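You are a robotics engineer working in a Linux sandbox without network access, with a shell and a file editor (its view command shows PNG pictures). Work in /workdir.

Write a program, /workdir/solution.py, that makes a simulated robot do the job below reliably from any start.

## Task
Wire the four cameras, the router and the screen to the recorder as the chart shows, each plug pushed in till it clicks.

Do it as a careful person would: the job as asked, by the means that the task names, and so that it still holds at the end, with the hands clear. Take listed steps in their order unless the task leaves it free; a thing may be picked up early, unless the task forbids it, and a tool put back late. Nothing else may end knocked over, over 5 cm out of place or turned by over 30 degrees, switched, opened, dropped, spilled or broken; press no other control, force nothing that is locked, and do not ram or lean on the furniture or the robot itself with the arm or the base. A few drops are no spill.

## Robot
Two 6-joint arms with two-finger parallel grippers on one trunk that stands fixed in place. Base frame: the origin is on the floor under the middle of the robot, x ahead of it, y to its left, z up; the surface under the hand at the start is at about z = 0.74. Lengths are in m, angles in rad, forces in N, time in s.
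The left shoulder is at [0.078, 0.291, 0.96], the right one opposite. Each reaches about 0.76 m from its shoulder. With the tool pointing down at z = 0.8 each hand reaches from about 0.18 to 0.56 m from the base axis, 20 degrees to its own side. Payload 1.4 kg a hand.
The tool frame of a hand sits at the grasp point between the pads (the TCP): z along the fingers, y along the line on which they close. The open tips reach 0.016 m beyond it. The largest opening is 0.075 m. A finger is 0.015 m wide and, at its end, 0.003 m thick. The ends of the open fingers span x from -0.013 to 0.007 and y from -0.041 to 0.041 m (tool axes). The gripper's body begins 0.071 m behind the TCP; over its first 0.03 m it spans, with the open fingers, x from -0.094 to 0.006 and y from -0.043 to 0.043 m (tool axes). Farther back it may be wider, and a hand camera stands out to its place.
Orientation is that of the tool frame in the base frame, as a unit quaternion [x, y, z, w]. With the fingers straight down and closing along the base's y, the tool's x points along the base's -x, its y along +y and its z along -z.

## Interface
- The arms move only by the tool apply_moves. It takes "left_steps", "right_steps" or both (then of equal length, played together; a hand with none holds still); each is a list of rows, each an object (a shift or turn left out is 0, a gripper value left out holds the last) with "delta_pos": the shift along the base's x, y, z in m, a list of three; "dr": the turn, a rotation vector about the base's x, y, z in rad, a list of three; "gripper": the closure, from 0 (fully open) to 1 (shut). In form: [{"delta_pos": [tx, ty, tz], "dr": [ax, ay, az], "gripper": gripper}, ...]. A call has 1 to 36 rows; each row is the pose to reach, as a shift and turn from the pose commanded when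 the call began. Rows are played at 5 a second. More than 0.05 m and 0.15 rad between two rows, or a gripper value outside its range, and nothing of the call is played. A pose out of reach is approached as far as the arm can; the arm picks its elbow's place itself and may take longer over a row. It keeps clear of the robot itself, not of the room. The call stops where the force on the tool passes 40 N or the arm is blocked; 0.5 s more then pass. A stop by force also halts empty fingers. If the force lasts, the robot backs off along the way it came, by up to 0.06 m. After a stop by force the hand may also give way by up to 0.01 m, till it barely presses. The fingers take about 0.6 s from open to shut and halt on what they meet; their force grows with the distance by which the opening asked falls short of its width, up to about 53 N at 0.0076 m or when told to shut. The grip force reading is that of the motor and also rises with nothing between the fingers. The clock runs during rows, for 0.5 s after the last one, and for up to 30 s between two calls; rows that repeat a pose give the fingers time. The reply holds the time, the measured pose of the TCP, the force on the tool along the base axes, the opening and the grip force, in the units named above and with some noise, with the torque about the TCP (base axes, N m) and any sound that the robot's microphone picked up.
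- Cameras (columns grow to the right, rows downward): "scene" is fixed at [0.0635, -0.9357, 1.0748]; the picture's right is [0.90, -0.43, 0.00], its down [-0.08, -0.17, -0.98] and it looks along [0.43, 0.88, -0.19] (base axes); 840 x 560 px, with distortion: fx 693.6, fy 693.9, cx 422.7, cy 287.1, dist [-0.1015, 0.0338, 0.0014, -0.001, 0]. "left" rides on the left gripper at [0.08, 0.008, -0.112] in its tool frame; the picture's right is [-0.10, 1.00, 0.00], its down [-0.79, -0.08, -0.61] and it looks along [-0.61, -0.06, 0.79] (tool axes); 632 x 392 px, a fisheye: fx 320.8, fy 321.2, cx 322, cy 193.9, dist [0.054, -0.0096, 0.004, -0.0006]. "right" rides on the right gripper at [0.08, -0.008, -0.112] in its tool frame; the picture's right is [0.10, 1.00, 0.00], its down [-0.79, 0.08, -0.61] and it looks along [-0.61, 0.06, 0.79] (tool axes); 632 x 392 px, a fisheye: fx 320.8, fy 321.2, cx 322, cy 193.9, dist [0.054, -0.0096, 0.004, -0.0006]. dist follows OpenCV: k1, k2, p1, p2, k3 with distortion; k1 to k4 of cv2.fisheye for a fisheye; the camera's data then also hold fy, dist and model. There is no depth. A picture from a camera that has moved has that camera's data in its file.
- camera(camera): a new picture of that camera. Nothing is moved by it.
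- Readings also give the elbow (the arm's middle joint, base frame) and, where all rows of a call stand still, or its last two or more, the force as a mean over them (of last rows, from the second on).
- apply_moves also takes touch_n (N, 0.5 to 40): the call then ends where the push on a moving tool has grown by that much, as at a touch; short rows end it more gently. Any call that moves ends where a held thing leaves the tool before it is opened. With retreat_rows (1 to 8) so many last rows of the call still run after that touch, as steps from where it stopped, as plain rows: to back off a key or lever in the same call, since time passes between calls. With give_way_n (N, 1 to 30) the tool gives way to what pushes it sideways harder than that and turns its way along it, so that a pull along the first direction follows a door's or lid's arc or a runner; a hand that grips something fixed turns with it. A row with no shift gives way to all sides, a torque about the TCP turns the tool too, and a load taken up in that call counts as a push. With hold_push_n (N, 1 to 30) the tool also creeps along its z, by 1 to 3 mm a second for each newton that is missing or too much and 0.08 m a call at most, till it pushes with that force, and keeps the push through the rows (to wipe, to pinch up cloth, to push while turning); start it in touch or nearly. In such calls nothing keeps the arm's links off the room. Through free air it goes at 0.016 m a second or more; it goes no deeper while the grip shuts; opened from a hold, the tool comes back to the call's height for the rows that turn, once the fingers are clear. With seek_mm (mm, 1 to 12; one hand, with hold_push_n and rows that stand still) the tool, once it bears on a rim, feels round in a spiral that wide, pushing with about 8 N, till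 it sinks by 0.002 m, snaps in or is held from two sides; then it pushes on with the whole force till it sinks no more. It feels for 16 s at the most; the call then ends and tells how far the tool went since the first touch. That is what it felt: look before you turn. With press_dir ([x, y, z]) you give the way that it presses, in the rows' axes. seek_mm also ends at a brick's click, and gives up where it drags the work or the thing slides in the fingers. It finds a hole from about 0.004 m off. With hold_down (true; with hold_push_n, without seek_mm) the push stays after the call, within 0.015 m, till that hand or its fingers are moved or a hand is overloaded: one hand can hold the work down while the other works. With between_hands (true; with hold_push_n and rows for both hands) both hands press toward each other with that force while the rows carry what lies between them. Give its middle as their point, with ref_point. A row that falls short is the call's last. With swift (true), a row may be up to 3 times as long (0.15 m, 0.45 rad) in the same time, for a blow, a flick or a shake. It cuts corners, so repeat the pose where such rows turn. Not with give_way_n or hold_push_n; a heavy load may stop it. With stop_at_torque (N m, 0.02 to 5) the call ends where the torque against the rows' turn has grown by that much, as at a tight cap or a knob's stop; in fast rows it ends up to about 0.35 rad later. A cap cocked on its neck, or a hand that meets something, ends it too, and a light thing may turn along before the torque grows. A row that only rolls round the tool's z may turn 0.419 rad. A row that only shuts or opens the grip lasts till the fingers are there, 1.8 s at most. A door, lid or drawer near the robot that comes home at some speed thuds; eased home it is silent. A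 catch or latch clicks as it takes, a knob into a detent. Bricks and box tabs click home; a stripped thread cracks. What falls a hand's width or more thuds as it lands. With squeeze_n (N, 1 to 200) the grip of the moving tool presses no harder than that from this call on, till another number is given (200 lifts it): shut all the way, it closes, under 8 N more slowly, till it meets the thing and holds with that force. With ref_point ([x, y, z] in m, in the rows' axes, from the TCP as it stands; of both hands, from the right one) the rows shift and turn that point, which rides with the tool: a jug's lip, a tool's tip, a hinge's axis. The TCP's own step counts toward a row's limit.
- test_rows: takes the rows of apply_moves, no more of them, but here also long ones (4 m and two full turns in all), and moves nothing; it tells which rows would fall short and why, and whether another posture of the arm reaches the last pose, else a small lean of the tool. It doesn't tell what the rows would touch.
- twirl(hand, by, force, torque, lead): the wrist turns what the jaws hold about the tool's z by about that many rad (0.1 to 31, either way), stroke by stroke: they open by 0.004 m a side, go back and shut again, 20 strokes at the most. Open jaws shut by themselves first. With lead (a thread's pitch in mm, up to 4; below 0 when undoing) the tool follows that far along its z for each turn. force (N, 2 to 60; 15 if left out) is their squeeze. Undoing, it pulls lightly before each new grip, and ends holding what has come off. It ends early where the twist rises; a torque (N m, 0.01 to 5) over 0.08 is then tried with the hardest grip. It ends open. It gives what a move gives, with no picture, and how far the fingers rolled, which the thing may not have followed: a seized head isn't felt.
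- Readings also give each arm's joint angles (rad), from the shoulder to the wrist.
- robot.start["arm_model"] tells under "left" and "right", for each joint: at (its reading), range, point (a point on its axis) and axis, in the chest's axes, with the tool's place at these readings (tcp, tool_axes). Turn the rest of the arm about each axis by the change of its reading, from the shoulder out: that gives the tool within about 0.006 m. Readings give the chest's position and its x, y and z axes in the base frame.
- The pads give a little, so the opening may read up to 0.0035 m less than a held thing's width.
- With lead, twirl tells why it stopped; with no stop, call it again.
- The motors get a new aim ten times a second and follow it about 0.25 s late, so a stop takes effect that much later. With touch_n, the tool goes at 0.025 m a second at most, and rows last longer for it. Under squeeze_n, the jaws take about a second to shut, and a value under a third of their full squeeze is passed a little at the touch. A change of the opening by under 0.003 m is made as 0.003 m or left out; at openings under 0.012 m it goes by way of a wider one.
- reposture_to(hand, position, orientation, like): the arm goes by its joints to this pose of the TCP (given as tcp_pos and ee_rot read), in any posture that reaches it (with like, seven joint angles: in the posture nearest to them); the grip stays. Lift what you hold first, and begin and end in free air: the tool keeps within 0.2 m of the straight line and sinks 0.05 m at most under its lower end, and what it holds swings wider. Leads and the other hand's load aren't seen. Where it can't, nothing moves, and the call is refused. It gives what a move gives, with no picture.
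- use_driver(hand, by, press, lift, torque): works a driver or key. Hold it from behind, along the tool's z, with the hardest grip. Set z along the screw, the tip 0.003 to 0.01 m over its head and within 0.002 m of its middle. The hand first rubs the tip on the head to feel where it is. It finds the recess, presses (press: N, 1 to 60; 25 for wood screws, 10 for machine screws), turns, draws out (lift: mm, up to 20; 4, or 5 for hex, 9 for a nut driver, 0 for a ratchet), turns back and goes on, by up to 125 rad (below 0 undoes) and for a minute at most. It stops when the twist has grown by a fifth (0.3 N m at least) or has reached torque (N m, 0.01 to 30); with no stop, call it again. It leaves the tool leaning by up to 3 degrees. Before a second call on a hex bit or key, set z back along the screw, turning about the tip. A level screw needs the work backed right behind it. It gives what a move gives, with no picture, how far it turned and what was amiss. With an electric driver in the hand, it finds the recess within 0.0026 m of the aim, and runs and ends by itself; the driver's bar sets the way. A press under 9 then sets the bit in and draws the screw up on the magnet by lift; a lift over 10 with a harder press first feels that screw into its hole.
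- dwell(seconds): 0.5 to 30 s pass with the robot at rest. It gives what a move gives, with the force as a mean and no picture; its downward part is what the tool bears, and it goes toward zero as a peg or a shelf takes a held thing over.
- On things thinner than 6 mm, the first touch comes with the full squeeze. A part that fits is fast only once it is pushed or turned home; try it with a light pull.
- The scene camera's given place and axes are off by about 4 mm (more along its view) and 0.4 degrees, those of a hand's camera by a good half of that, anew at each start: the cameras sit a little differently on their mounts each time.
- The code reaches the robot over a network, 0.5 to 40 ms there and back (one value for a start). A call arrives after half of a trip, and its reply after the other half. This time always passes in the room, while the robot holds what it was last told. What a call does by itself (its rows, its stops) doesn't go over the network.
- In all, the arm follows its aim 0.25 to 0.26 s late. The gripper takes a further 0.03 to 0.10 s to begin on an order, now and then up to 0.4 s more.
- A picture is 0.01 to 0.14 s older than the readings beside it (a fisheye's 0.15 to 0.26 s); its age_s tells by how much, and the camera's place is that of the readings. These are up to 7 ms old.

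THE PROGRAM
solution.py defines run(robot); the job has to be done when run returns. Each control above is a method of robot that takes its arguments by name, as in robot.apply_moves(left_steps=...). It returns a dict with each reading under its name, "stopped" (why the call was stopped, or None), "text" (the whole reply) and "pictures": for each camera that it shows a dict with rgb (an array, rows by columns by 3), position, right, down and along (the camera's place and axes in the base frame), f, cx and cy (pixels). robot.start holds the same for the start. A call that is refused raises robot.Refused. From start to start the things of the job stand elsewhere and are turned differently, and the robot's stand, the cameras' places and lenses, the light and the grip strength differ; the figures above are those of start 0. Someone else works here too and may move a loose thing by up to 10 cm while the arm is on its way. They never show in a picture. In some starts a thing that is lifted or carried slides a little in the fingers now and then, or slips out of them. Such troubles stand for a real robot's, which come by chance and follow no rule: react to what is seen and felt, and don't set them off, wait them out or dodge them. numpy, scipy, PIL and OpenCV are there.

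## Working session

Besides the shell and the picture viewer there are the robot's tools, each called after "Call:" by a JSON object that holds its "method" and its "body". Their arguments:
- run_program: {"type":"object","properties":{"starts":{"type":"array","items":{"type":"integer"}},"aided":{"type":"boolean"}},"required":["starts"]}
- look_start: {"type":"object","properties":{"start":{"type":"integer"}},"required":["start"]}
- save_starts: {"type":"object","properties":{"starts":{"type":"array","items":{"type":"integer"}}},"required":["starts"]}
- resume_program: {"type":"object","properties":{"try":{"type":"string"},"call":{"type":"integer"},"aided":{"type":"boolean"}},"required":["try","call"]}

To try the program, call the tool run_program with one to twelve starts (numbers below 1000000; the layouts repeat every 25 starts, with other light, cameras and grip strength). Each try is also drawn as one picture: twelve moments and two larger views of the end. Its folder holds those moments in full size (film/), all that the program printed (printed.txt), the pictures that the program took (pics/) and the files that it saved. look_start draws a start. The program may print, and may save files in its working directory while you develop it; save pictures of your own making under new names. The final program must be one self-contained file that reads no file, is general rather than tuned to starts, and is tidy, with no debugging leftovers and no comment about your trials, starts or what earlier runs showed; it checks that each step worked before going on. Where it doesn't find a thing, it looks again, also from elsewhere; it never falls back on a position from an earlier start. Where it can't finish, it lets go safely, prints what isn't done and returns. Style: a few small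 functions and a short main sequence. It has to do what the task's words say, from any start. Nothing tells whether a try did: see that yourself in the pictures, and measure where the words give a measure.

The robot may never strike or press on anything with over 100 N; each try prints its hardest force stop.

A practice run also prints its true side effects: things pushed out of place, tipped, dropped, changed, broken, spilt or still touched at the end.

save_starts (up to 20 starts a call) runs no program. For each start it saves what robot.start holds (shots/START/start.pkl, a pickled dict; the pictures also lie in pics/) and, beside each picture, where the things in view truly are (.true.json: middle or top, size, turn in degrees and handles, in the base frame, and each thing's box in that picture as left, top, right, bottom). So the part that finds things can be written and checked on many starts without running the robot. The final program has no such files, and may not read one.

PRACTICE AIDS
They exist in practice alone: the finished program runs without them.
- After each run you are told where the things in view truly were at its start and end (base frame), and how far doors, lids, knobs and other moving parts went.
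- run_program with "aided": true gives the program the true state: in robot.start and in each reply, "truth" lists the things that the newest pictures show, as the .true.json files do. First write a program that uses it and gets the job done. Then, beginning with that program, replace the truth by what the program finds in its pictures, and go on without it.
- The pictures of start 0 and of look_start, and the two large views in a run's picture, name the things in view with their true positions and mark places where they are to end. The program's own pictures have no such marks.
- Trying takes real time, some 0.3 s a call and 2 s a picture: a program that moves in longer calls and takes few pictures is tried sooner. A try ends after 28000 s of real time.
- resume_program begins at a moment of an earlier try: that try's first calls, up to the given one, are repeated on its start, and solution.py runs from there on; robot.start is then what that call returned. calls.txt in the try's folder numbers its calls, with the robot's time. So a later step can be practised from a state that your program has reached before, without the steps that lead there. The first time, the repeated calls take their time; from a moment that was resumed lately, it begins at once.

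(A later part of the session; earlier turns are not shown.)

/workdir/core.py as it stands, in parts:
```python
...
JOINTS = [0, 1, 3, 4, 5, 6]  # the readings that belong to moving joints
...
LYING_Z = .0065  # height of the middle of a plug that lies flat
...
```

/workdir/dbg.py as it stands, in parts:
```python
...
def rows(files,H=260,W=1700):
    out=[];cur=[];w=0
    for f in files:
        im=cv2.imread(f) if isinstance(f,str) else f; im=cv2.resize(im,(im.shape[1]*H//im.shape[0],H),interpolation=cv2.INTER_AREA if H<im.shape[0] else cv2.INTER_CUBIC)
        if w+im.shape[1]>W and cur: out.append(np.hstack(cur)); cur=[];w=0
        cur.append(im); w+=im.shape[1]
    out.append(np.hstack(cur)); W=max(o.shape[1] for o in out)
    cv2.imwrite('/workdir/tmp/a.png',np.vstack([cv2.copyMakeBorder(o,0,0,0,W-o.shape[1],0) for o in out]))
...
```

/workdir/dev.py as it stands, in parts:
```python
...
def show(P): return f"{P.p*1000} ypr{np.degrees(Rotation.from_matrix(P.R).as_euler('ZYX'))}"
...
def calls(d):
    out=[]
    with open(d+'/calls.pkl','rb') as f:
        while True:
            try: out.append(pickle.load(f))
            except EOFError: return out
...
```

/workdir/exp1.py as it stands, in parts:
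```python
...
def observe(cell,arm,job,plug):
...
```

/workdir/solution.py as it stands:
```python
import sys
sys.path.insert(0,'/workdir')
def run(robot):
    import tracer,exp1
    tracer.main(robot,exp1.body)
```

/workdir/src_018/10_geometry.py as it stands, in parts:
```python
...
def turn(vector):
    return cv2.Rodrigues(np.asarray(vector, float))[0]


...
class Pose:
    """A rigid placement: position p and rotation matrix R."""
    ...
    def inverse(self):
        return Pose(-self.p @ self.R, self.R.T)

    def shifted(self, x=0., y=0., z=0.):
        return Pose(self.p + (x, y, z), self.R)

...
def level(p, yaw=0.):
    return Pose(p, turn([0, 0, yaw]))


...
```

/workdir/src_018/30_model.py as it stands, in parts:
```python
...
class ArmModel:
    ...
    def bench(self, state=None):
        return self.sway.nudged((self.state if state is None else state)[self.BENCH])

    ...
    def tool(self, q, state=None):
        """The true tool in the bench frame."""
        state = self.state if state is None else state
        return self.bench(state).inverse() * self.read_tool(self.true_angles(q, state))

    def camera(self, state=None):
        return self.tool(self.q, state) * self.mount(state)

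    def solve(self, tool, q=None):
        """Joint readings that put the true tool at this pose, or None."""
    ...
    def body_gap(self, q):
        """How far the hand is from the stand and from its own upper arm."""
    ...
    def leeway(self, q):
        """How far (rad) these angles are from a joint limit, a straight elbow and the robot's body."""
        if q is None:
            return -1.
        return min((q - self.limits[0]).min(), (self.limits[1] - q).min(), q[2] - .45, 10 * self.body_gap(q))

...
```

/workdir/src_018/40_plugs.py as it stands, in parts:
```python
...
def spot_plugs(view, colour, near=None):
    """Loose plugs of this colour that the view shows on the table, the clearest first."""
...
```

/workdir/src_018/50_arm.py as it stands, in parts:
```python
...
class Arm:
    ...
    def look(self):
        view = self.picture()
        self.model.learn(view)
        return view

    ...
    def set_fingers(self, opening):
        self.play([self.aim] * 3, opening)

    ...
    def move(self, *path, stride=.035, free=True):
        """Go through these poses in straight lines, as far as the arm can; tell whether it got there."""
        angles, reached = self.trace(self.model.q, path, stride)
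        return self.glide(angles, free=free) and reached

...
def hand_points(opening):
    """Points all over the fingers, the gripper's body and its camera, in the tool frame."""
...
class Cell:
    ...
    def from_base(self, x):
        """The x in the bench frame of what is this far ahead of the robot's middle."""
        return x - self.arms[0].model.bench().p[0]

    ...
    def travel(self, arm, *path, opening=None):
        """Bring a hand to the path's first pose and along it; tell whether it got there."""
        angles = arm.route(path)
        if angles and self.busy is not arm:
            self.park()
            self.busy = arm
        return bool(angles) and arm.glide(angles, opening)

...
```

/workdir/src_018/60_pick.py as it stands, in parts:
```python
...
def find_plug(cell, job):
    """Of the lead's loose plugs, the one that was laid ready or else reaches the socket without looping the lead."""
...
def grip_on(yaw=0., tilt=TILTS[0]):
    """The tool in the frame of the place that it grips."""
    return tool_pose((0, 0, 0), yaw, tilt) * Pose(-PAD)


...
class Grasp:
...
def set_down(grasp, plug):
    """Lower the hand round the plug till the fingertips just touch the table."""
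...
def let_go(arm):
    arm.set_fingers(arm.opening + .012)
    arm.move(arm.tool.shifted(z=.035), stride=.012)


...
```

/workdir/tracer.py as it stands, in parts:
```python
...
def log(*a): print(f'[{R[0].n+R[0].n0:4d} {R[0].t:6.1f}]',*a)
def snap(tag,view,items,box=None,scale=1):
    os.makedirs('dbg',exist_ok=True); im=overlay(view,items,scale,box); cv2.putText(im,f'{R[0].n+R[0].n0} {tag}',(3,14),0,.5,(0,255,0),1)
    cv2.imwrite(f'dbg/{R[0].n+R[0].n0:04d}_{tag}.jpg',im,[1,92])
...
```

```bash
cd /workdir; ls runs | tail -3; grep -v "trace error" runs/019_start45/out.txt | cut -c1-200 | grep -v -E "spot|refined" | head -90; cat runs/019_start45/printed.txt | tail -5
```

```text
018_start47
018_start49
019_start45
[ 835 1249.1] roll [(np.float64(0.91), 89), (np.float64(0.91), 89), (np.float64(0.54), 146), (np.float64(0.51), 8), (np.float64(0.51), 40), (np.float64(0.49), 20)] [-176.6  -20.9    8.3] ypr[-11.5   0
[ 840 1255.9] stroke 1 width 0.012
[ 841 1259.5] move failed right [-185.3  -48.9   24.2] ypr[156.    7.1 119.1]
[ 841 1259.5] rolled False 0.012
[ 849 1272.1] roll [(np.float64(0.91), 89), (np.float64(0.91), 89), (np.float64(0.91), 89), (np.float64(0.53), 31), (np.float64(0.51), 169), (np.float64(0.48), 163)] [-175.4  -24.6    8.2] ypr[-8.   0
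[ 855 1280.4] stroke 1 width 0.0123
[ 856 1284.3] move failed right [-182.4  -53.    24.2] ypr[159.5   7.1 119.1]
[ 856 1284.3] rolled False 0.0122
[ 864 1297.7] roll [(np.float64(0.92), 88), (np.float64(0.91), 88), (np.float64(0.55), 175), (np.float64(0.55), 30), (np.float64(0.51), 159), (np.float64(0.43), 120)] [-177.4  -32.     8.1] ypr[-5.1  
[ 869 1304.5] stroke 1 width 0.0122
[ 870 1308.8] rolled True 0.0122
[ 872 1311.9]    off [  3. -12.  17. -47.  -2.  43.] [1.8, -1.2, -1.8] tcp [-178.6  -60.9   57.8]
[ 878 1322.7] roll [(np.float64(0.84), 87), (np.float64(0.84), 87), (np.float64(0.56), 21), (np.float64(0.55), 176), (np.float64(0.55), 172), (np.float64(0.54), 130)] [-177.   -41.5    8.2] ypr[ 3.7  
[ 883 1329.6] stroke 1 width 0.0123
[ 884 1333.9] rolled True 0.0122
[ 892 1347.6] roll [(np.float64(0.88), 89), (np.float64(0.87), 89), (np.float64(0.6), 169), (np.float64(0.6), 168), (np.float64(0.55), 19), (np.float64(0.53), 133)] [-175.5  -51.7    8.2] ypr[ 9.2  0.
[ 897 1354.7] stroke -1 width 0.012
[ 898 1358.4] move failed right [-183.1  -23.5   24.2] ypr[-158.3    7.1 -119.1]
[ 898 1358.4] rolled False 0.0118
[ 906 1369.7] roll [(np.float64(0.91), 91), (np.float64(0.91), 90), (np.float64(0.55), 7), (np.float64(0.54), 150), (np.float64(0.51), 15), (np.float64(0.46), 56)] [-171.1  -52.1    7.8] ypr[ 5.   0.9
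[ 911 1376.7] stroke -1 width 0.0123
[ 912 1381.0] rolled True 0.0123
[ 920 1392.7] roll [(np.float64(0.88), 91), (np.float64(0.88), 91), (np.float64(0.88), 91), (np.float64(0.55), 154), (np.float64(0.53), 7), (np.float64(0.52), 179)] [-167.2  -43.     8. ] ypr[ 2.1  0.
[ 925 1399.8] stroke -1 width 0.0122
[ 926 1404.1] rolled True 0.0122
[ 934 1415.8] roll [(np.float64(0.89), 90), (np.float64(0.89), 90), (np.float64(0.57), 0), (np.float64(0.55), 0), (np.float64(0.55), 154), (np.float64(0.54), 75)] [-162.5  -35.3    7.9] ypr[-1.8  0.6 
[ 939 1422.9] stroke -1 width 0.012
[ 940 1427.2] rolled True 0.012
[ 948 1438.7] roll [(np.float64(0.89), 90), (np.float64(0.89), 90), (np.float64(0.57), 8), (np.float64(0.56), 8), (np.float64(0.53), 161), (np.float64(0.52), 48)] [-157.2  -27.8    8. ] ypr[-4.3  0.7 
[ 953 1445.6] stroke -1 width 0.0123
[ 954 1450.0] rolled True 0.0122
[ 962 1461.7] roll [(np.float64(0.86), 92), (np.float64(0.86), 92), (np.float64(0.86), 92), (np.float64(0.55), 154), (np.float64(0.52), 1), (np.float64(0.51), 3)] [-150.8  -19.5    8.1] ypr[-7.9  0.4 
[ 967 1468.8] stroke -1 width 0.012
[ 968 1473.1] rolled True 0.012
[ 976 1484.8] roll [(np.float64(0.89), 91), (np.float64(0.89), 91), (np.float64(0.56), 151), (np.float64(0.55), 13), (np.float64(0.51), 13), (np.float64(0.51), 44)] [-142.3  -12.9    8.2] ypr[-8.2  0.
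[ 976 1484.8] END real 350 cpu 14 missing ?
```

```bash
cd /workdir && ls runs/019_start45/pics | head -30; python3 dbg.py 019_start45 830 980 roll0,roll2 180 2>&1 | tail -3; cat dbg.py
```

```text
1004_right.json
1004_right.png
1006_right.json
1006_right.png
1008_right.json
1008_right.png
1009_scene.json
1009_scene.png
1011_right.json
1011_right.png
1018_right.json
1018_right.png
1020_right.json
1020_right.png
1022_right.json
1022_right.png
1023_scene.json
1023_scene.png
1025_right.json
1025_right.png
1032_right.json
1032_right.png
1034_right.json
1034_right.png
1036_right.json
1036_right.png
883_right.json
883_right.png
885_right.json
885_right.png
22
import sys,glob,cv2,numpy as np
# dbg.py run first last [pattern] [height]
def rows(files,H=260,W=1700):
    out=[];cur=[];w=0
    for f in files:
        im=cv2.imread(f) if isinstance(f,str) else f; im=cv2.resize(im,(im.shape[1]*H//im.shape[0],H),interpolation=cv2.INTER_AREA if H<im.shape[0] else cv2.INTER_CUBIC)
        if w+im.shape[1]>W and cur: out.append(np.hstack(cur)); cur=[];w=0
        cur.append(im); w+=im.shape[1]
    out.append(np.hstack(cur)); W=max(o.shape[1] for o in out)
    cv2.imwrite('/workdir/tmp/a.png',np.vstack([cv2.copyMakeBorder(o,0,0,0,W-o.shape[1],0) for o in out]))
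if __name__=='__main__':
    a=sys.argv; pat=a[4] if len(a)>4 else ''
    fs=[f for f in sorted(glob.glob(f'/workdir/runs/{a[1]}/dbg/*')) if int(a[2])<=int(f.split('/')[-1][:4])<=int(a[3]) and any(p in f.split('/')[-1] for p in pat.split(','))]
    print(len(fs)); rows(fs[:40],int(a[5]) if len(a)>5 else 260)
```

View /workdir/tmp/a.png

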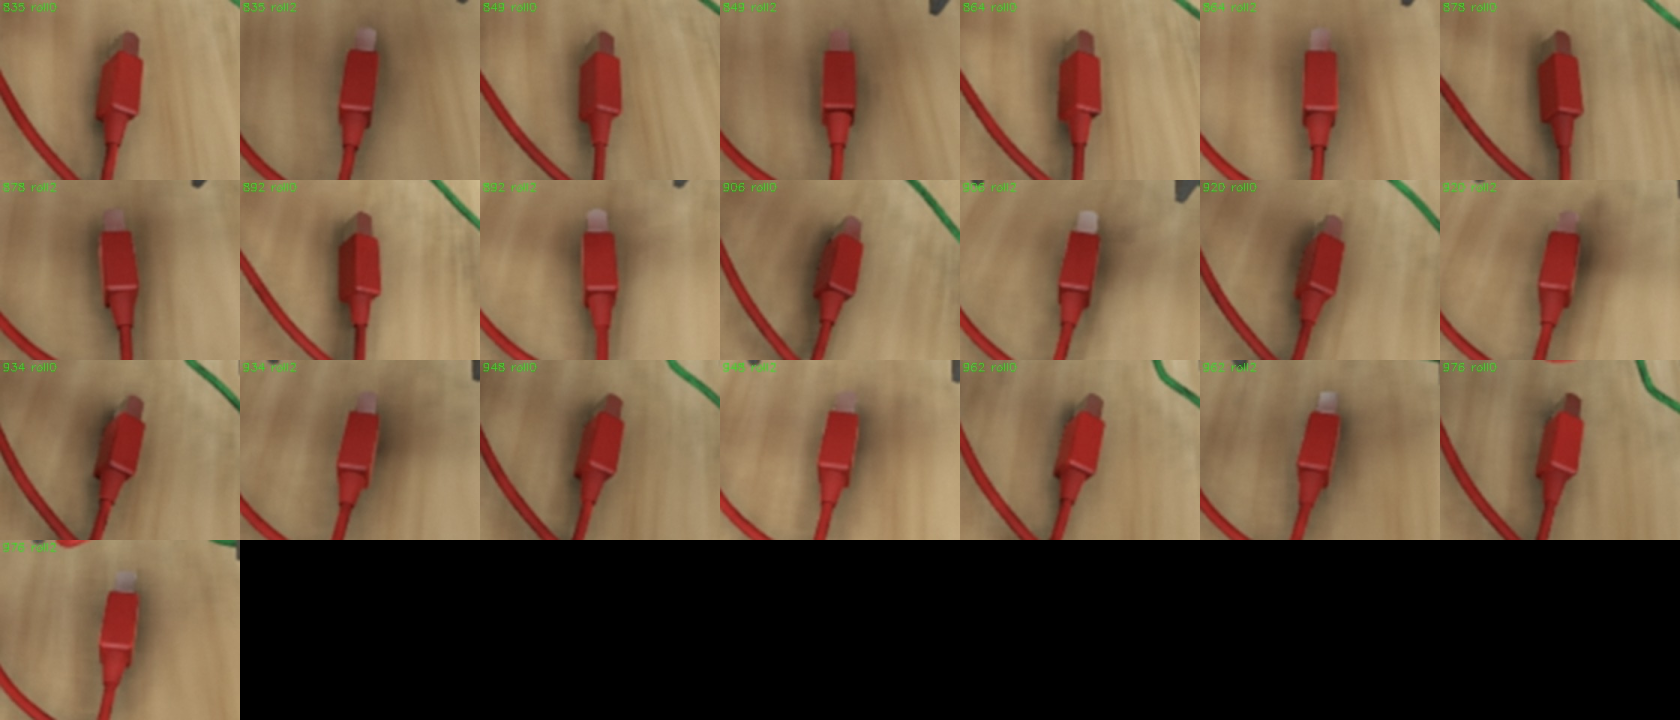

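```bash
cd /workdir && python3 - <<'E'
from dev import *
cell,i=pickle.load(open('runs/018_start45/state_821.pkl','rb'))
np.set_printoptions(precision=2)
arm=cell.arms[1]; print(arm.model.limits, arm.shoulder, cell.from_base(.18))
for x,y in ((-.17,-.02),(-.12,-.1),(-.08,-.1),(-.2,-.3),(-.2,.15)):
  for yaw in (-1.57,0,1.57):
    print(x,y,yaw,[f'{l}:{arm.leeway(level((x,y,.06),yaw)*Pose(R=turn([l,0,0]))*grip_on(0,.68)):.2f}' for l in (-1.57,-1.3,-1,1,1.3,1.57)])
E
cat > exp2.py <<'E'
from exp1 import *
def body(cell):
    job=[j for j in cell.order if j.socket=='JETTY'][0]; job.attempts=0
    plug=find_plug(cell,job).lying; arm=cell.arms[1]; sc=lambda: arm.robot.camera(camera='scene')
    g=Grasp(arm,.032,0,.25)
    def pick(plug):
        cell.travel(arm,g.tool(plug,.04),g.tool(plug,.025),opening=g.opening); arm.look()
        set_down(g,plug); arm.set_fingers(0); log('width',arm.opening)
    def at(x,y,z,yaw,roll=0,pitch=0): return level((x,y,z),yaw)*Pose(R=turn([0,pitch,0]))*Pose(R=turn([roll,0,0]))*g.grip
    sc(); pick(plug); sc()
    x,y=plug.p[:2]
    for a in ((x,y,.1,0),(x,y,.22,0),(-.12,-.2,.25,0),(-.12,-.2,.25,0,1),(-.12,-.2,.25,0,-1),(-.12,-.35,.15,-1),(-.14,-.47,.08,-1.5),(-.14,-.48,.012,-1.5)):
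        log('move',a,arm.move(at(*a),stride=.025),arm.lag.round(2)*100,arm.opening); sc()
    let_go(arm); plug=observe(cell,arm,job,level((-.14,-.48,LYING_Z),-1.5)); sc()
    pick(plug)
    for a in ((-.14,-.45,.03,-1.5),(-.2,-.4,.02,-.8),(-.15,-.33,.012,0)):
        log('move',a,arm.move(at(*a),stride=.025),arm.lag.round(2)*100,arm.opening)
    let_go(arm); plug=observe(cell,arm,job,level((-.15,-.33,LYING_Z),0)); sc()
E
sed -i 's/exp1/exp2/g' solution.py
```

```text
[[-2.58 -1.54  0.03 -1.54  0.03 -2.06]
 [ 3.02  2.06  3.05  1.54  3.11  2.06]] (-0.415005615037951-0.10741101827744007j) -0.3191449448687864
-0.17 -0.02 -1.57 ['-1.57:-1.00', '-1.3:-0.59', '-1:-0.28', '1:-1.16', '1.3:-1.75', '1.57:-2.65']
-0.17 -0.02 0 ['-1.57:-0.27', '-1.3:-0.22', '-1:-0.18', '1:-0.15', '1.3:-0.20', '1.57:-1.09']
-0.17 -0.02 1.57 ['-1.57:-1.82', '-1.3:-1.72', '-1:-0.99', '1:-0.01', '1.3:-0.33', '1.57:-0.61']
-0.12 -0.1 -1.57 ['-1.57:-1.00', '-1.3:-1.00', '-1:-0.37', '1:-0.08', '1.3:-0.38', '1.57:-1.32']
-0.12 -0.1 0 ['-1.57:-0.18', '-1.3:0.19', '-1:0.36', '1:0.35', '1.3:0.19', '1.57:-0.40']
-0.12 -0.1 1.57 ['-1.57:-1.35', '-1.3:-0.59', '-1:0.07', '1:-0.33', '1.3:-1.00', '1.57:-1.00']
-0.08 -0.1 -1.57 ['-1.57:-1.00', '-1.3:-1.00', '-1:-1.00', '1:0.06', '1.3:-0.33', '1.57:-1.10']
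-0.08 -0.1 0 ['-1.57:-0.48', '-1.3:0.21', '-1:0.47', '1:0.48', '1.3:0.23', '1.57:-0.44']
-0.08 -0.1 1.57 ['-1.57:-1.12', '-1.3:-0.43', '-1:0.18', '1:-1.00', '1.3:-1.00', '1.57:-1.00']
-0.2 -0.3 -1.57 ['-1.57:-0.62', '-1.3:-0.18', '-1:0.22', '1:-0.58', '1.3:-1.28', '1.57:-1.52']
-0.2 -0.3 0 ['-1.57:-1.42', '-1.3:-1.11', '-1:-0.41', '1:-0.28', '1.3:-0.28', '1.57:-0.44']
-0.2 -0.3 1.57 ['-1.57:-2.61', '-1.3:-2.08', '-1:-1.57', '1:-0.46', '1.3:-1.00', '1.57:-1.00']
-0.2 0.15 -1.57 ['-1.57:-1.00', '-1.3:-1.00', '-1:-1.00', '1:-1.68', '1.3:-2.15', '1.57:-2.66']
-0.2 0.15 0 ['-1.57:-1.00', '-1.3:-0.41', '-1:-0.28', '1:-0.28', '1.3:-0.91', '1.57:-1.25']
-0.2 0.15 1.57 ['-1.57:-1.11', '-1.3:-0.71', '-1:-0.20', '1:0.34', '1.3:-0.17', '1.57:-0.68']
```

Call:
{"method": "resume_program", "body": {"try": "018_start45", "call": 821}}

```text
start 45: the program ran to its end; ended at 1301 s after 53 calls; force stops 0; side effects: none; picture: runs/020_start45/film.png
truly, at the start (base frame, m): blue lead middle [0.215, 0.019, 0.743]; blue plug middle [0.211, -0.132, 0.746], turned -174.0 degrees; blue plug middle [0.251, -0.127, 0.746], turned -174.0 degrees; yellow lead middle [0.382, -0.397, 0.745]; yellow plug middle [0.346, -0.255, 0.746], turned 7.0 degrees; yellow plug middle [0.374, -0.244, 0.746], turned 1.0 degrees; green lead middle [0.293, -0.343, 0.743]; green plug middle [0.254, -0.194, 0.746], turned 8.0 degrees; green plug middle [0.295, -0.195, 0.746], turned 7.0 degrees; red lead middle [0.377, 0.032, 0.744]; red plug middle [0.333, -0.112, 0.746], turned 169.0 degrees; red plug middle [0.369, -0.118, 0.746], turned 178.0 degrees; white lead middle [0.423, 0.013, 0.744]; white plug middle [0.428, -0.138, 0.746], turned -176.0 degrees; white plug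 middle [0.464, -0.131, 0.746], turned -170.0 degrees; black lead middle [0.421, -0.453, 0.743]
truly, at the end (base frame, m): blue lead middle [0.406, -0.03, 0.774]; blue plug middle [0.486, -0.121, 0.785], turned -91.0 degrees; blue plug middle [0.486, 0.1, 0.785], turned -89.0 degrees; yellow lead middle [0.369, 0.004, 0.769]; yellow plug middle [0.486, 0.174, 0.785], turned -88.0 degrees; yellow plug middle [0.486, -0.166, 0.785], turned -92.0 degrees; green lead middle [0.376, -0.392, 0.764]; green plug middle [0.486, -0.214, 0.785], turned -88.0 degrees; green plug middle [0.486, -0.574, 0.785], turned -92.0 degrees; red lead middle [0.337, -0.357, 0.765]; red plug middle [0.405, -0.5, 0.748], turned 31.0 degrees; red plug middle [0.486, -0.259, 0.785], turned -90.0 degrees; white lead middle [0.344, -0.015, 0.758]; white plug middle [0.486, -0.075, 0.785], turned -90.0 degrees; white plug middle [0.486, 0.012, 0.785], turned -90.0 degrees; black lead middle [0.341, -0.355, 0.757]
```

```bash
cd /workdir && grep -v "trace error" runs/020_start45/out.txt | sed 's/np.float64//g' | cut -c1-160 | grep -v -E "spot|refined"; cat > sc.py <<'E'
import sys,glob,cv2
from dbg import rows
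fs=sorted(glob.glob(f'runs/{sys.argv[1]}/pics/*_scene.png'),key=lambda f:int(f.split('/')[-1].split('_')[0]))
x0,y0,x1,y1=map(int,sys.argv[2:6]) if len(sys.argv)>2 else (200,130,760,560)
print(len(fs)); rows([cv2.imread(f)[y0:y1,x0:x1] for f in fs],320)
E
python3 sc.py 020_start45
```

```text
[ 832 1244.4] width 0.0122
[ 834 1246.4] move ((-0.1748620367957248), (-0.02149858559948285), 0.1, 0) True [-1. -1. -1.  1. -1. -1.] 0.0122
[ 836 1248.5] move ((-0.1748620367957248), (-0.02149858559948285), 0.22, 0) True [-1. -1. -2.  1. -1. -1.] 0.0122
[ 838 1251.3] move (-0.12, -0.2, 0.25, 0) True [-1.  0. -1.  0. -1. -0.] 0.012
[ 840 1253.8] move failed right [-123.  -209.8  256.3] ypr[167.9   7.7 121.9]
[ 840 1253.8] move (-0.12, -0.2, 0.25, 0, 1) False [-0.  2. -0.  0. -2. -2.] 0.012
[ 842 1258.2] move (-0.12, -0.2, 0.25, 0, -1) True [-0.  2.  1. -1.  2.  0.] 0.0122
[ 844 1262.0] move (-0.12, -0.35, 0.15, -1) True [-0.  2. -0. -1. -1.  1.] 0.0122
[ 846 1264.4] move (-0.14, -0.47, 0.08, -1.5) True [-0.  1. -0. -0.  1.  1.] 0.0122
[ 848 1266.2] move (-0.14, -0.48, 0.012, -1.5) True [-0.  2.  1. -2. -1. -1.] 0.0122
[ 851 1269.0] travel failed right [ -98.3 -474.1   83.4] ypr[ 101.    12.5 -150.6]
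[ 856 1274.2] roll [(0.0, 0), (0.0, 29), (0.0, 59), (0.0, 90), (0.0, 119), (0.0, 149)] [-140.  -480.     8.5] ypr[-85.9   0.    0. ]
[ 862 1281.4] width 0.0
[ 863 1282.9] move (-0.14, -0.45, 0.03, -1.5) True [ 1. -1. -0.  1.  1.  1.] 0.0
[ 864 1285.5] move (-0.2, -0.4, 0.02, -0.8) True [-0. -2.  2. -1.  0. -0.] 0.0
[ 865 1288.2] move (-0.15, -0.33, 0.012, 0) True [ 0.  1. -0.  1. -1. -1.] 0.0
[ 873 1300.3] roll [(0.0, 0), (0.0, 29), (0.0, 59), (0.0, 90), (0.0, 119), (0.0, 150)] [-150.  -330.     8.5] ypr[0. 0. 0.]
[ 874 1300.3] END real 137 cpu 3 missing ?
12
```

View /workdir/tmp/a.png

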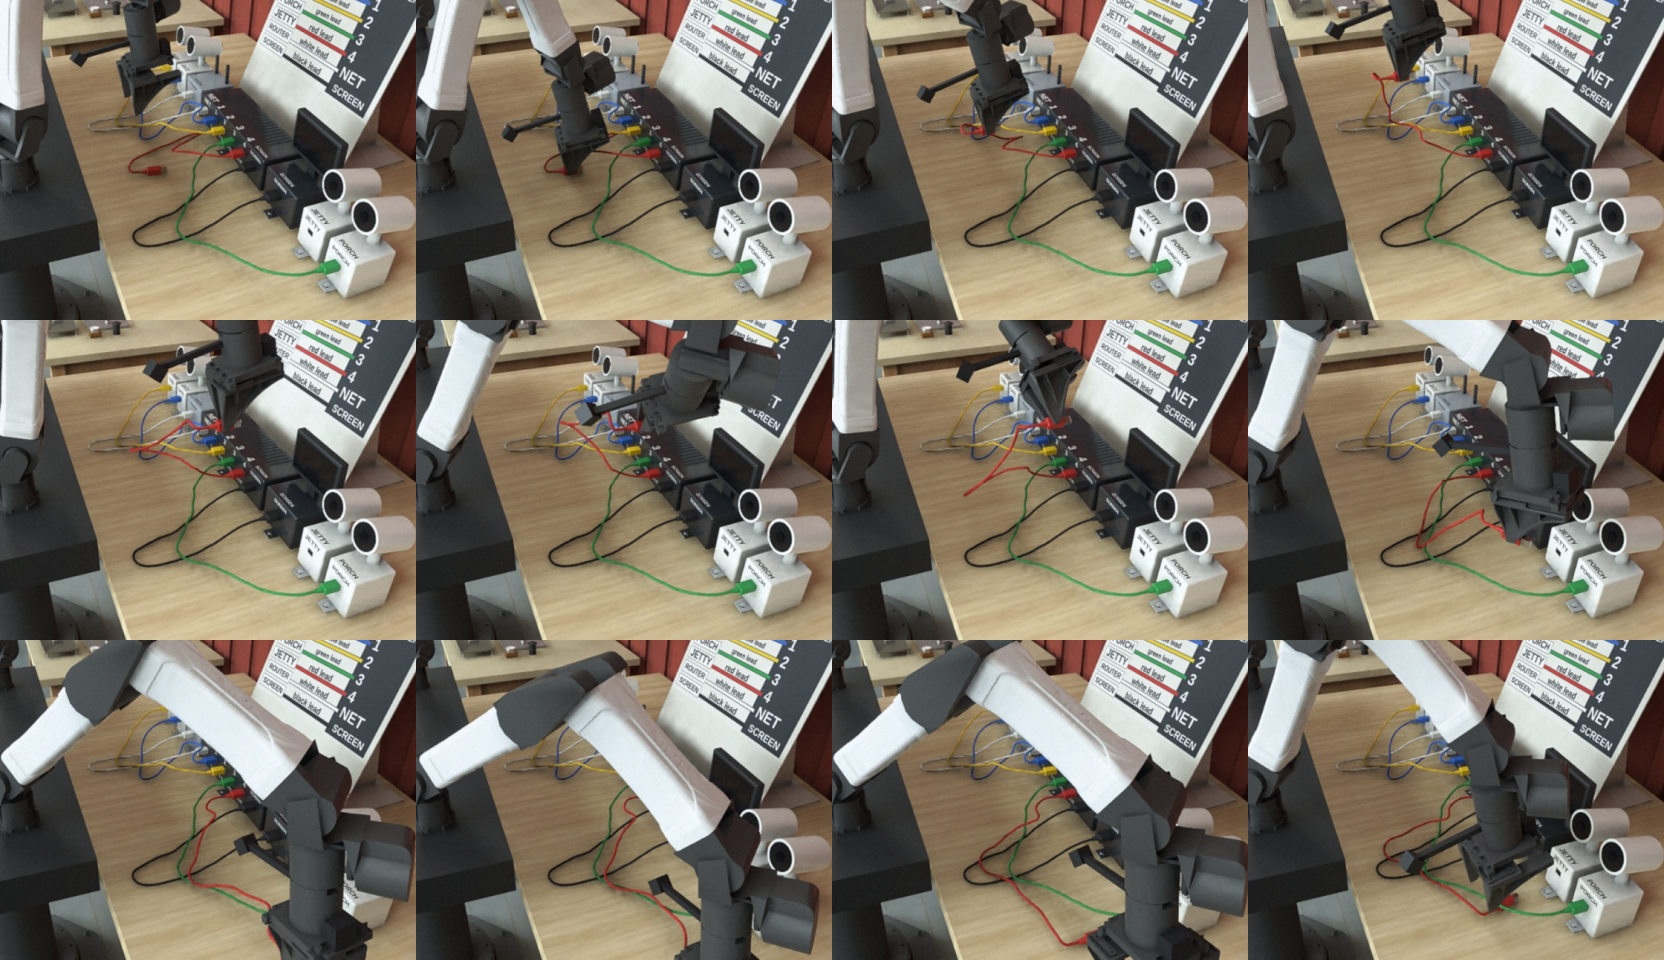

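```bash
cd /workdir && python3 - <<'E'
from dev import *
cell,i=pickle.load(open('runs/018_start45/state_821.pkl','rb'))
np.set_printoptions(precision=2)
arm=cell.arms[1]
for tilt in (.25,.5,.7):
  for lean in (1.0,1.15):
    print('tilt',tilt,'lean',lean,'low',(level((0,0,.01))*Pose(R=turn([lean,0,0]))*grip_on(0,tilt))(hand_points(.022))[:,2].min().round(3))
    for r in (.2,.25,.3,.35,.4,.45):
        sp=arm.shoulder+r*np.exp(.3j)
        print('  ',r,' '.join('%5.2f'%arm.leeway(level((sp.real,sp.imag,.012),.3+yaw)*Pose(R=turn([lean,0,0]))*grip_on(0,tilt)) for yaw in np.arange(-1.2,2.5,.3)))
E
```

```text
tilt 0.25 lean 1.0 low -0.005
   0.2 -1.24 -0.28 -0.28 -0.28 -0.02  0.38  0.49  0.33  0.23  0.17  0.16  0.19  0.25
   0.25 -0.77 -0.20 -0.08  0.15  0.47  0.63  0.37  0.18  0.05 -0.02 -0.04  0.00  0.09
   0.3 -0.33  0.19  0.39  0.52  0.54  0.55  0.23 -0.02 -0.20 -0.30 -0.31 -0.24 -0.11
   0.35 -0.04  0.32  0.61  0.53  0.53  0.44  0.02 -1.00 -1.00 -1.00 -1.00 -1.00 -0.52
   0.4  0.17  0.45  0.69  0.55  0.52  0.27 -1.00 -1.00 -1.00 -1.00 -1.00 -1.00 -1.00
   0.45  0.35  0.58  0.72  0.56  0.52 -1.00 -1.00 -1.00 -1.00 -1.00 -1.00 -1.00 -1.00
tilt 0.25 lean 1.15 low -0.005
   0.2 -1.26 -0.28 -0.28 -0.28 -0.01  0.40  0.30  0.16  0.06  0.01  0.00  0.04  0.11
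   0.25 -1.11 -0.27 -0.12  0.13  0.48  0.42  0.17 -0.02 -0.15 -0.22 -0.22 -0.17 -0.07
   0.3 -0.73 -0.14  0.35  0.37  0.43  0.32 -0.01 -0.27 -0.55 -1.00 -1.00 -0.51 -0.31
   0.35 -0.41 -0.00  0.51  0.38  0.41  0.19 -0.32 -1.00 -1.00 -1.00 -1.00 -1.00 -1.00
   0.4 -0.17  0.15  0.56  0.39  0.39 -0.07 -1.00 -1.00 -1.00 -1.00 -1.00 -1.00 -1.00
   0.45  0.04  0.30  0.60  0.41  0.38 -1.00 -1.00 -1.00 -1.00 -1.00 -1.00 -1.00 -1.00
tilt 0.5 lean 1.0 low -0.005
   0.2 -1.96 -1.28 -0.28 -0.28 -0.28  0.04  0.47  0.41  0.26  0.16  0.11  0.10  0.13
   0.25 -1.35 -0.88 -0.24 -0.09  0.18  0.53  0.55  0.29  0.10 -0.02 -0.09 -0.10 -0.06
   0.3 -0.70 -0.45  0.10  0.39  0.46  0.50  0.46  0.13 -0.11 -0.29 -0.40 -0.40 -0.31
   0.35 -0.29 -0.15  0.23  0.60  0.47  0.48  0.34 -0.09 -1.00 -1.00 -1.00 -1.00 -1.00
   0.4 -0.02  0.08  0.36  0.64  0.48  0.47  0.16 -1.00 -1.00 -1.00 -1.00 -1.00 -1.00
   0.45  0.19  0.26  0.50  0.67  0.50  0.46 -1.00 -1.00 -1.00 -1.00 -1.00 -1.00 -1.00
tilt 0.5 lean 1.15 low -0.005
   0.2 -1.93 -1.19 -0.28 -0.28 -0.28  0.05  0.43  0.24  0.10  0.01 -0.04 -0.04  0.00
   0.25 -1.55 -1.11 -0.28 -0.10  0.18  0.47  0.33  0.09 -0.09 -0.21 -0.27 -0.27 -0.21
   0.3 -1.07 -0.76 -0.16  0.37  0.33  0.42  0.22 -0.10 -0.36 -1.00 -1.00 -1.00 -0.56
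   0.35 -0.65 -0.46 -0.03  0.45  0.33  0.38  0.06 -1.00 -1.00 -1.00 -1.00 -1.00 -1.00
   0.4 -0.35 -0.21  0.11  0.50  0.35  0.36 -1.00 -1.00 -1.00 -1.00 -1.00 -1.00 -1.00
   0.45 -0.11 -0.01  0.26  0.54  0.36  0.35 -1.00 -1.00 -1.00 -1.00 -1.00 -1.00 -1.00
tilt 0.7 lean 1.0 low -0.006
   0.2 -1.71 -1.91 -0.99 -0.28 -0.28 -0.20  0.20  0.46  0.28  0.15  0.07  0.03  0.03
   0.25 -1.28 -1.43 -0.83 -0.23 -0.02  0.29  0.52  0.37  0.14 -0.03 -0.13 -0.18 -0.18
   0.3 -0.73 -0.86 -0.49  0.13  0.44  0.39  0.47  0.25 -0.04 -0.27 -0.46 -0.58 -0.52
   0.35 -0.34 -0.44 -0.22  0.22  0.48  0.39  0.45  0.10 -0.37 -1.00 -1.00 -1.00 -1.00
   0.4 -0.08 -0.16 -0.00  0.34  0.52  0.40  0.43 -0.25 -1.00 -1.00 -1.00 -1.00 -1.00
   0.45  0.13  0.06  0.18  0.47  0.55  0.41  0.39 -1.00 -1.00 -1.00 -1.00 -1.00 -1.00
tilt 0.7 lean 1.15 low -0.006
   0.2 -1.75 -1.82 -0.84 -0.28 -0.28 -0.20  0.20  0.30  0.13  0.01 -0.06 -0.09 -0.08
   0.25 -1.51 -1.54 -0.97 -0.25 -0.02  0.29  0.48  0.18 -0.04 -0.19 -0.30 -0.34 -0.31
   0.3 -1.08 -1.11 -0.71 -0.05  0.31  0.30  0.42  0.03 -0.26 -0.56 -1.00 -1.00 -1.00
   0.35 -0.69 -0.72 -0.45  0.02  0.35  0.28  0.35 -0.19 -1.00 -1.00 -1.00 -1.00 -1.00
   0.4 -0.39 -0.42 -0.23  0.15  0.40  0.28  0.23 -1.00 -1.00 -1.00 -1.00 -1.00 -1.00
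   0.45 -0.16 -0.19 -0.03  0.28  0.43  0.29 -1.00 -1.00 -1.00 -1.00 -1.00 -1.00 -1.00
```

```bash
cd /workdir && cat > exp3.py <<'E'
from exp1 import *
def quick(cell,arm,job,plug):
    g=Grasp(arm,.06,0,.25); cell.travel(arm,g.tool(plug,.085),opening=.06); v=arm.look()
    ss=sorted(spot_plugs(v,job.colour),key=lambda s:abs(s.pose.spot-plug.spot))
    return ss[0].lying
def body(cell):
    job=[j for j in cell.order if j.socket=='JETTY'][0]; job.attempts=0
    plug=find_plug(cell,job).lying; arm=cell.arms[1]
    def pic(tag): v=arm.look(); snap('x'+tag,v,[],(arm.tool(PAD),(200,150)),2)
    g=Grasp(arm,.032,0,.55)
    def pick(plug):
        cell.travel(arm,g.tool(plug,.04),g.tool(plug,.025),opening=g.opening); arm.look()
        set_down(g,plug); arm.set_fingers(0); log('width',arm.opening,show(plug))
    home=level((-.125,-.02,LYING_Z),.3)
    def back():
        arm.move(g.tool(home,.02),g.tool(home,.004),free=False); let_go(arm)
    pick(plug); arm.move(g.tool(plug,.01),g.tool(home.shifted(.03),.01)); back()
    for lean,shift,o in ((1.15,0,.022),(-1.15,0,.022),(1.15,.015,.022),(-1.15,.015,.022),(1.15,.03,.022),(-1.15,.03,.022),(1.15,.015,.028),(-1.15,.015,.028)):
        plug=quick(cell,arm,job,home); pick(plug); d=np.sign(lean)
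        def tool(l,s):
            t=level(plug.p,home.heading)*Pose((0,d*s,0),turn([l,0,0]))*g.grip
            return t.shifted(z=.001-t(hand_points(o))[:,2].min())
        ok=arm.move(tool(0,0).shifted(z=.004),tool(lean/2,shift/2).shifted(z=.004),tool(lean,shift)); pic('rolled')
        arm.set_fingers(o); pic('open'); arm.set_fingers(0); pic('shut')
        log('REGRIP',lean,shift,o,ok,'width',arm.opening)
        arm.move(arm.tool.shifted(z=.01)); back()
E
sed -i 's/exp2/exp3/g' solution.py
```

```text
(no output)
```

Call:
{"method": "resume_program", "body": {"try": "018_start45", "call": 821}}

```text
start 45: the program crashed; ended at 1252 s after 14 calls; force stops 1, the hardest at 102 N; side effects: none; picture: runs/021_start45/film.png
truly, at the start (base frame, m): blue lead middle [0.215, 0.019, 0.743]; blue plug middle [0.211, -0.132, 0.746], turned -174.0 degrees; blue plug middle [0.251, -0.127, 0.746], turned -174.0 degrees; yellow lead middle [0.382, -0.397, 0.745]; yellow plug middle [0.346, -0.255, 0.746], turned 7.0 degrees; yellow plug middle [0.374, -0.244, 0.746], turned 1.0 degrees; green lead middle [0.293, -0.343, 0.743]; green plug middle [0.254, -0.194, 0.746], turned 8.0 degrees; green plug middle [0.295, -0.195, 0.746], turned 7.0 degrees; red lead middle [0.377, 0.032, 0.744]; red plug middle [0.333, -0.112, 0.746], turned 169.0 degrees; red plug middle [0.369, -0.118, 0.746], turned 178.0 degrees; white lead middle [0.423, 0.013, 0.744]; white plug middle [0.428, -0.138, 0.746], turned -176.0 degrees; white plug middle [0.464, -0.131, 0.746], turned -170.0 degrees; black lead middle [0.421, -0.453, 0.743]
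truly, at the end (base frame, m): blue lead middle [0.406, -0.03, 0.774]; blue plug middle [0.486, -0.121, 0.785], turned -91.0 degrees; blue plug middle [0.486, 0.1, 0.785], turned -89.0 degrees; yellow lead middle [0.369, 0.004, 0.769]; yellow plug middle [0.486, 0.174, 0.785], turned -88.0 degrees; yellow plug middle [0.486, -0.166, 0.785], turned -92.0 degrees; green lead middle [0.377, -0.393, 0.764]; green plug middle [0.486, -0.214, 0.785], turned -88.0 degrees; green plug middle [0.486, -0.574, 0.785], turned -92.0 degrees; red lead middle [0.39, -0.167, 0.762]; red plug middle [0.327, -0.216, 0.748], turned -80.0 degrees; red plug middle [0.486, -0.259, 0.785], turned -91.0 degrees; white lead middle [0.344, -0.015, 0.758]; white plug middle [0.486, -0.075, 0.785], turned -90.0 degrees; white plug middle [0.486, 0.012, 0.785], turned -90.0 degrees; black lead middle [0.342, -0.366, 0.757]
Traceback (most recent call last):
  File "solution.py", line 5, in run
    tracer.main(robot,exp3.body)
    ~~~~~~~~~~~^^^^^^^^^^^^^^^^^
  File "/workdir/tracer.py", line 39, in main
    if body: body(cell)
             ~~~~^^^^^^
  File "/workdir/exp3.py", line 19, in body
    plug=quick(cell,arm,job,home); pick(plug); d=np.sign(lean)
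  File "/workdir/exp3.py", line 5, in quick
    return ss[0].lying
           ~~^^^
IndexError: list index out of range
```

```bash
cd /workdir && grep -v "trace error" runs/021_start45/out.txt | sed 's/np.float64//g' | cut -c1-160 | grep -v -E "spot|refined"; python3 dbg.py 021_start45 830 1100 _x 190
```

```text
[ 825 1235.9] travel failed right [-180.8  -19.1   41.8] ypr[170.3  31.5 180. ]
[ 827 1240.9] move failed right [-180.8  -19.1   15.8] ypr[170.3  31.5 180. ]
[ 828 1242.3] move failed right [-179.5  -16.1   12.8] ypr[170.3  31.5 180. ]
[ 829 1243.8] width 0.0 [-174.6  -20.2    6.3] ypr[-9.7  0.   0. ]
   [#830 t=1244.8] {'stopped': 'stopped in row 3 (right hand): the force on the tool passed its limit at 102 N (the readings are from after the stop); the comma
[ 830 1244.8]    off [ 157. -203.  198.  103.  272.  491.] [0.0, -0.6, -0.4] tcp [-172.2  -24.8   33.6]
[ 830 1244.8] move failed right [-101.   -21.9   26.8] ypr[-162.8   31.5 -180. ]
0Traceback (most recent call last):
  File "/workdir/dbg.py", line 14, in <module>
    print(len(fs)); rows(fs[:40],int(a[5]) if len(a)>5 else 260)
                    ~~~~^^^^^^^^^^^^^^^^^^^^^^^^^^^^^^^^^^^^^^^^
  File "/workdir/dbg.py", line 9, in rows
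    out.append(np.hstack(cur)); W=max(o.shape[1] for o in out)
               ~~~~~~~~~^^^^^
    return _nx.concatenate(arrs, 1, dtype=dtype, casting=casting)
           ~~~~~~~~~~~~~~~^^^^^^^^^^^^^^^^^^^^^^^^^^^^^^^^^^^^^^^
ValueError: need at least one array to concatenate
```

View /workdir/tmp/a.png

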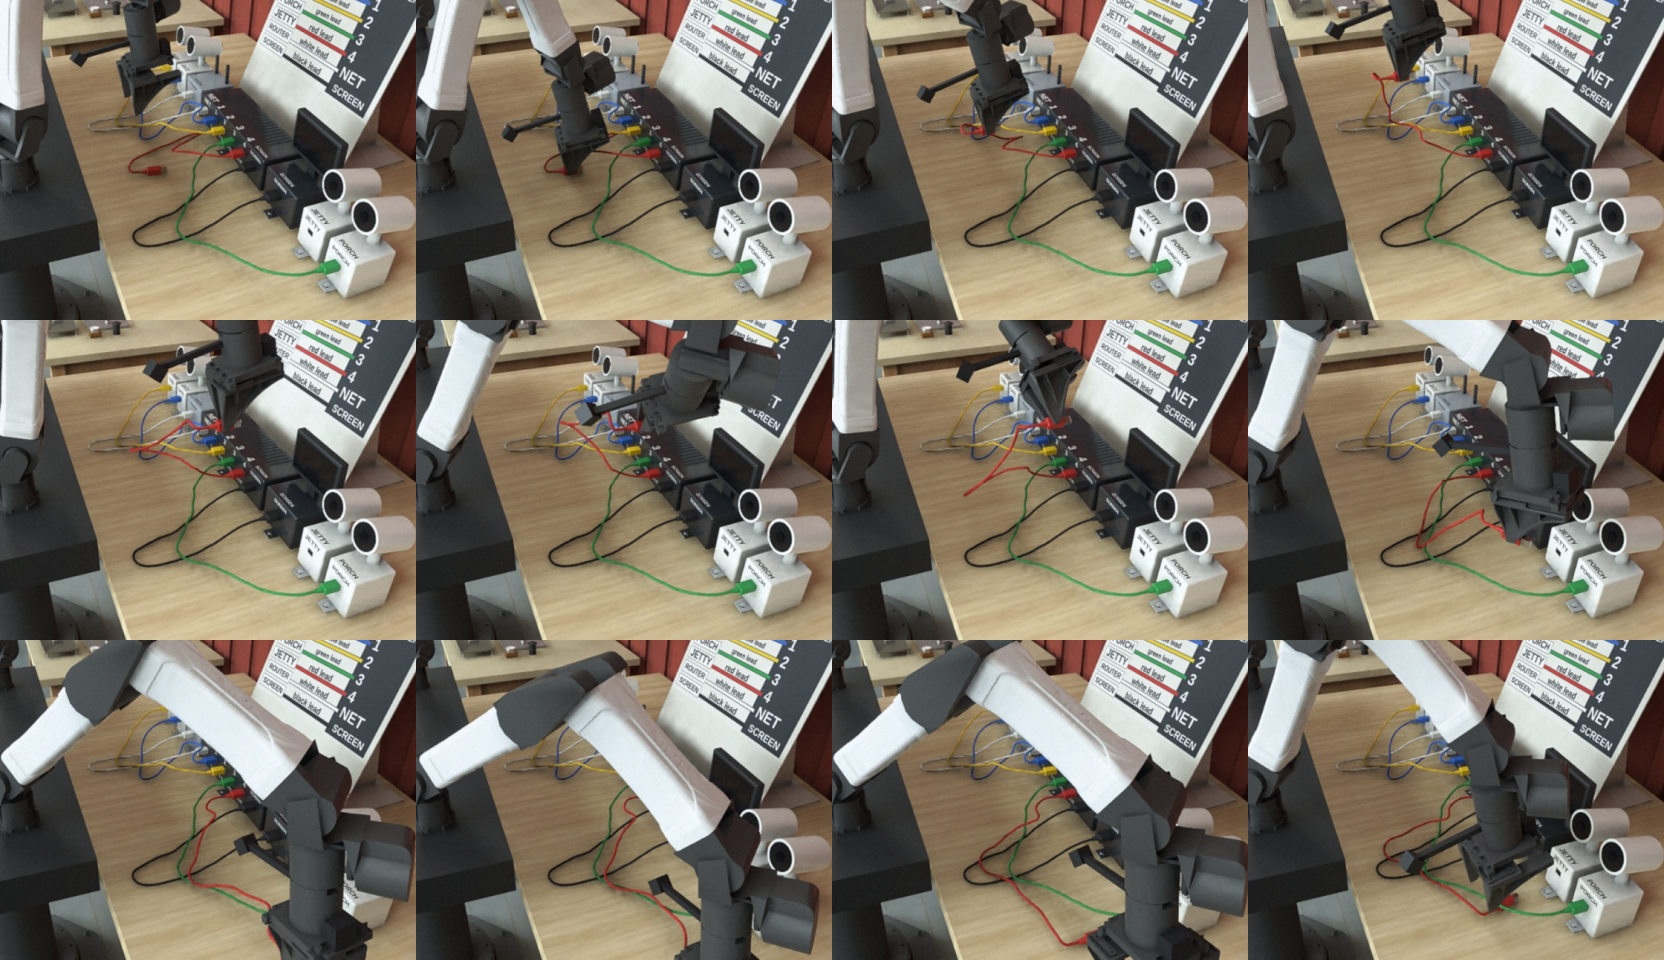

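```bash
cd /workdir && grep -A3 "#830" runs/021_start45/out.txt | head -2 | cut -c1-700; python3 - <<'E'
from dev import *
cell,i=pickle.load(open('runs/018_start45/state_821.pkl','rb'))
np.set_printoptions(precision=3)
arm=cell.arms[1]; m=arm.model
cs=calls('runs/021_start45')
for k in (6,7,8,9):
    name,kw,r=cs[k]; print(k,name,r.get('right_tcp_pos'),r.get('right_joint angles'))
name,kw,r=cs[9]; p=cs[8][2]; P=Pose(p['right_tcp_pos'],Rotation.from_quat(p['right_ee_rot']).as_matrix())
q=np.array(p['right_joint angles'])[JOINTS]
for row in kw['right_steps']:
    T=Pose(P.p+row['delta_pos'],turn(row['dr'])@P.R); q=m.solve(m.bench().inverse()*T,q)
    print(T.p,'cam',T((.086,0,-.124)),'gap %.3f'%m.body_gap(q))
E
```

```text
   [#830 t=1244.8] {'stopped': 'stopped in row 3 (right hand): the force on the tool passed its limit at 102 N (the readings are from after the stop); the commanded pose is now the measured one'}
[ 830 1244.8]    off [ 157. -203.  198.  103.  272.  491.] [0.0, -0.6, -0.4] tcp [-172.2  -24.8   33.6]
6 apply_moves [0.3145, -0.2125, 0.8069] [0.396, 0.002, 0.0, 2.641, 0.01, 1.799, 0.487]
7 apply_moves [0.3145, -0.2125, 0.8069] [0.396, 0.002, 0.0, 2.641, 0.01, 1.799, 0.487]
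8 apply_moves [0.3145, -0.2129, 0.8064] [0.396, 0.0, 0.0, 2.648, 0.002, 1.801, 0.487]
9 apply_moves [0.3236, -0.2057, 0.7853] [0.419, 0.115, 0.0, 2.69, -0.209, 1.815, 0.473]
[ 0.324 -0.204  0.773] cam [ 0.183 -0.195  0.824] gap 0.022
[ 0.348 -0.203  0.777] cam [ 0.206 -0.208  0.826] gap 0.045
[ 0.364 -0.205  0.777] cam [ 0.223 -0.222  0.825] gap 0.062
[ 0.38  -0.207  0.776] cam [ 0.24  -0.237  0.825] gap 0.080
[ 0.39  -0.208  0.776] cam [ 0.252 -0.245  0.825] gap 0.091
[ 0.395 -0.208  0.776] cam [ 0.257 -0.249  0.824] gap 0.097
[ 0.396 -0.208  0.776] cam [ 0.259 -0.251  0.824] gap 0.099
[ 0.396 -0.208  0.776] cam [ 0.259 -0.251  0.824] gap 0.099
```

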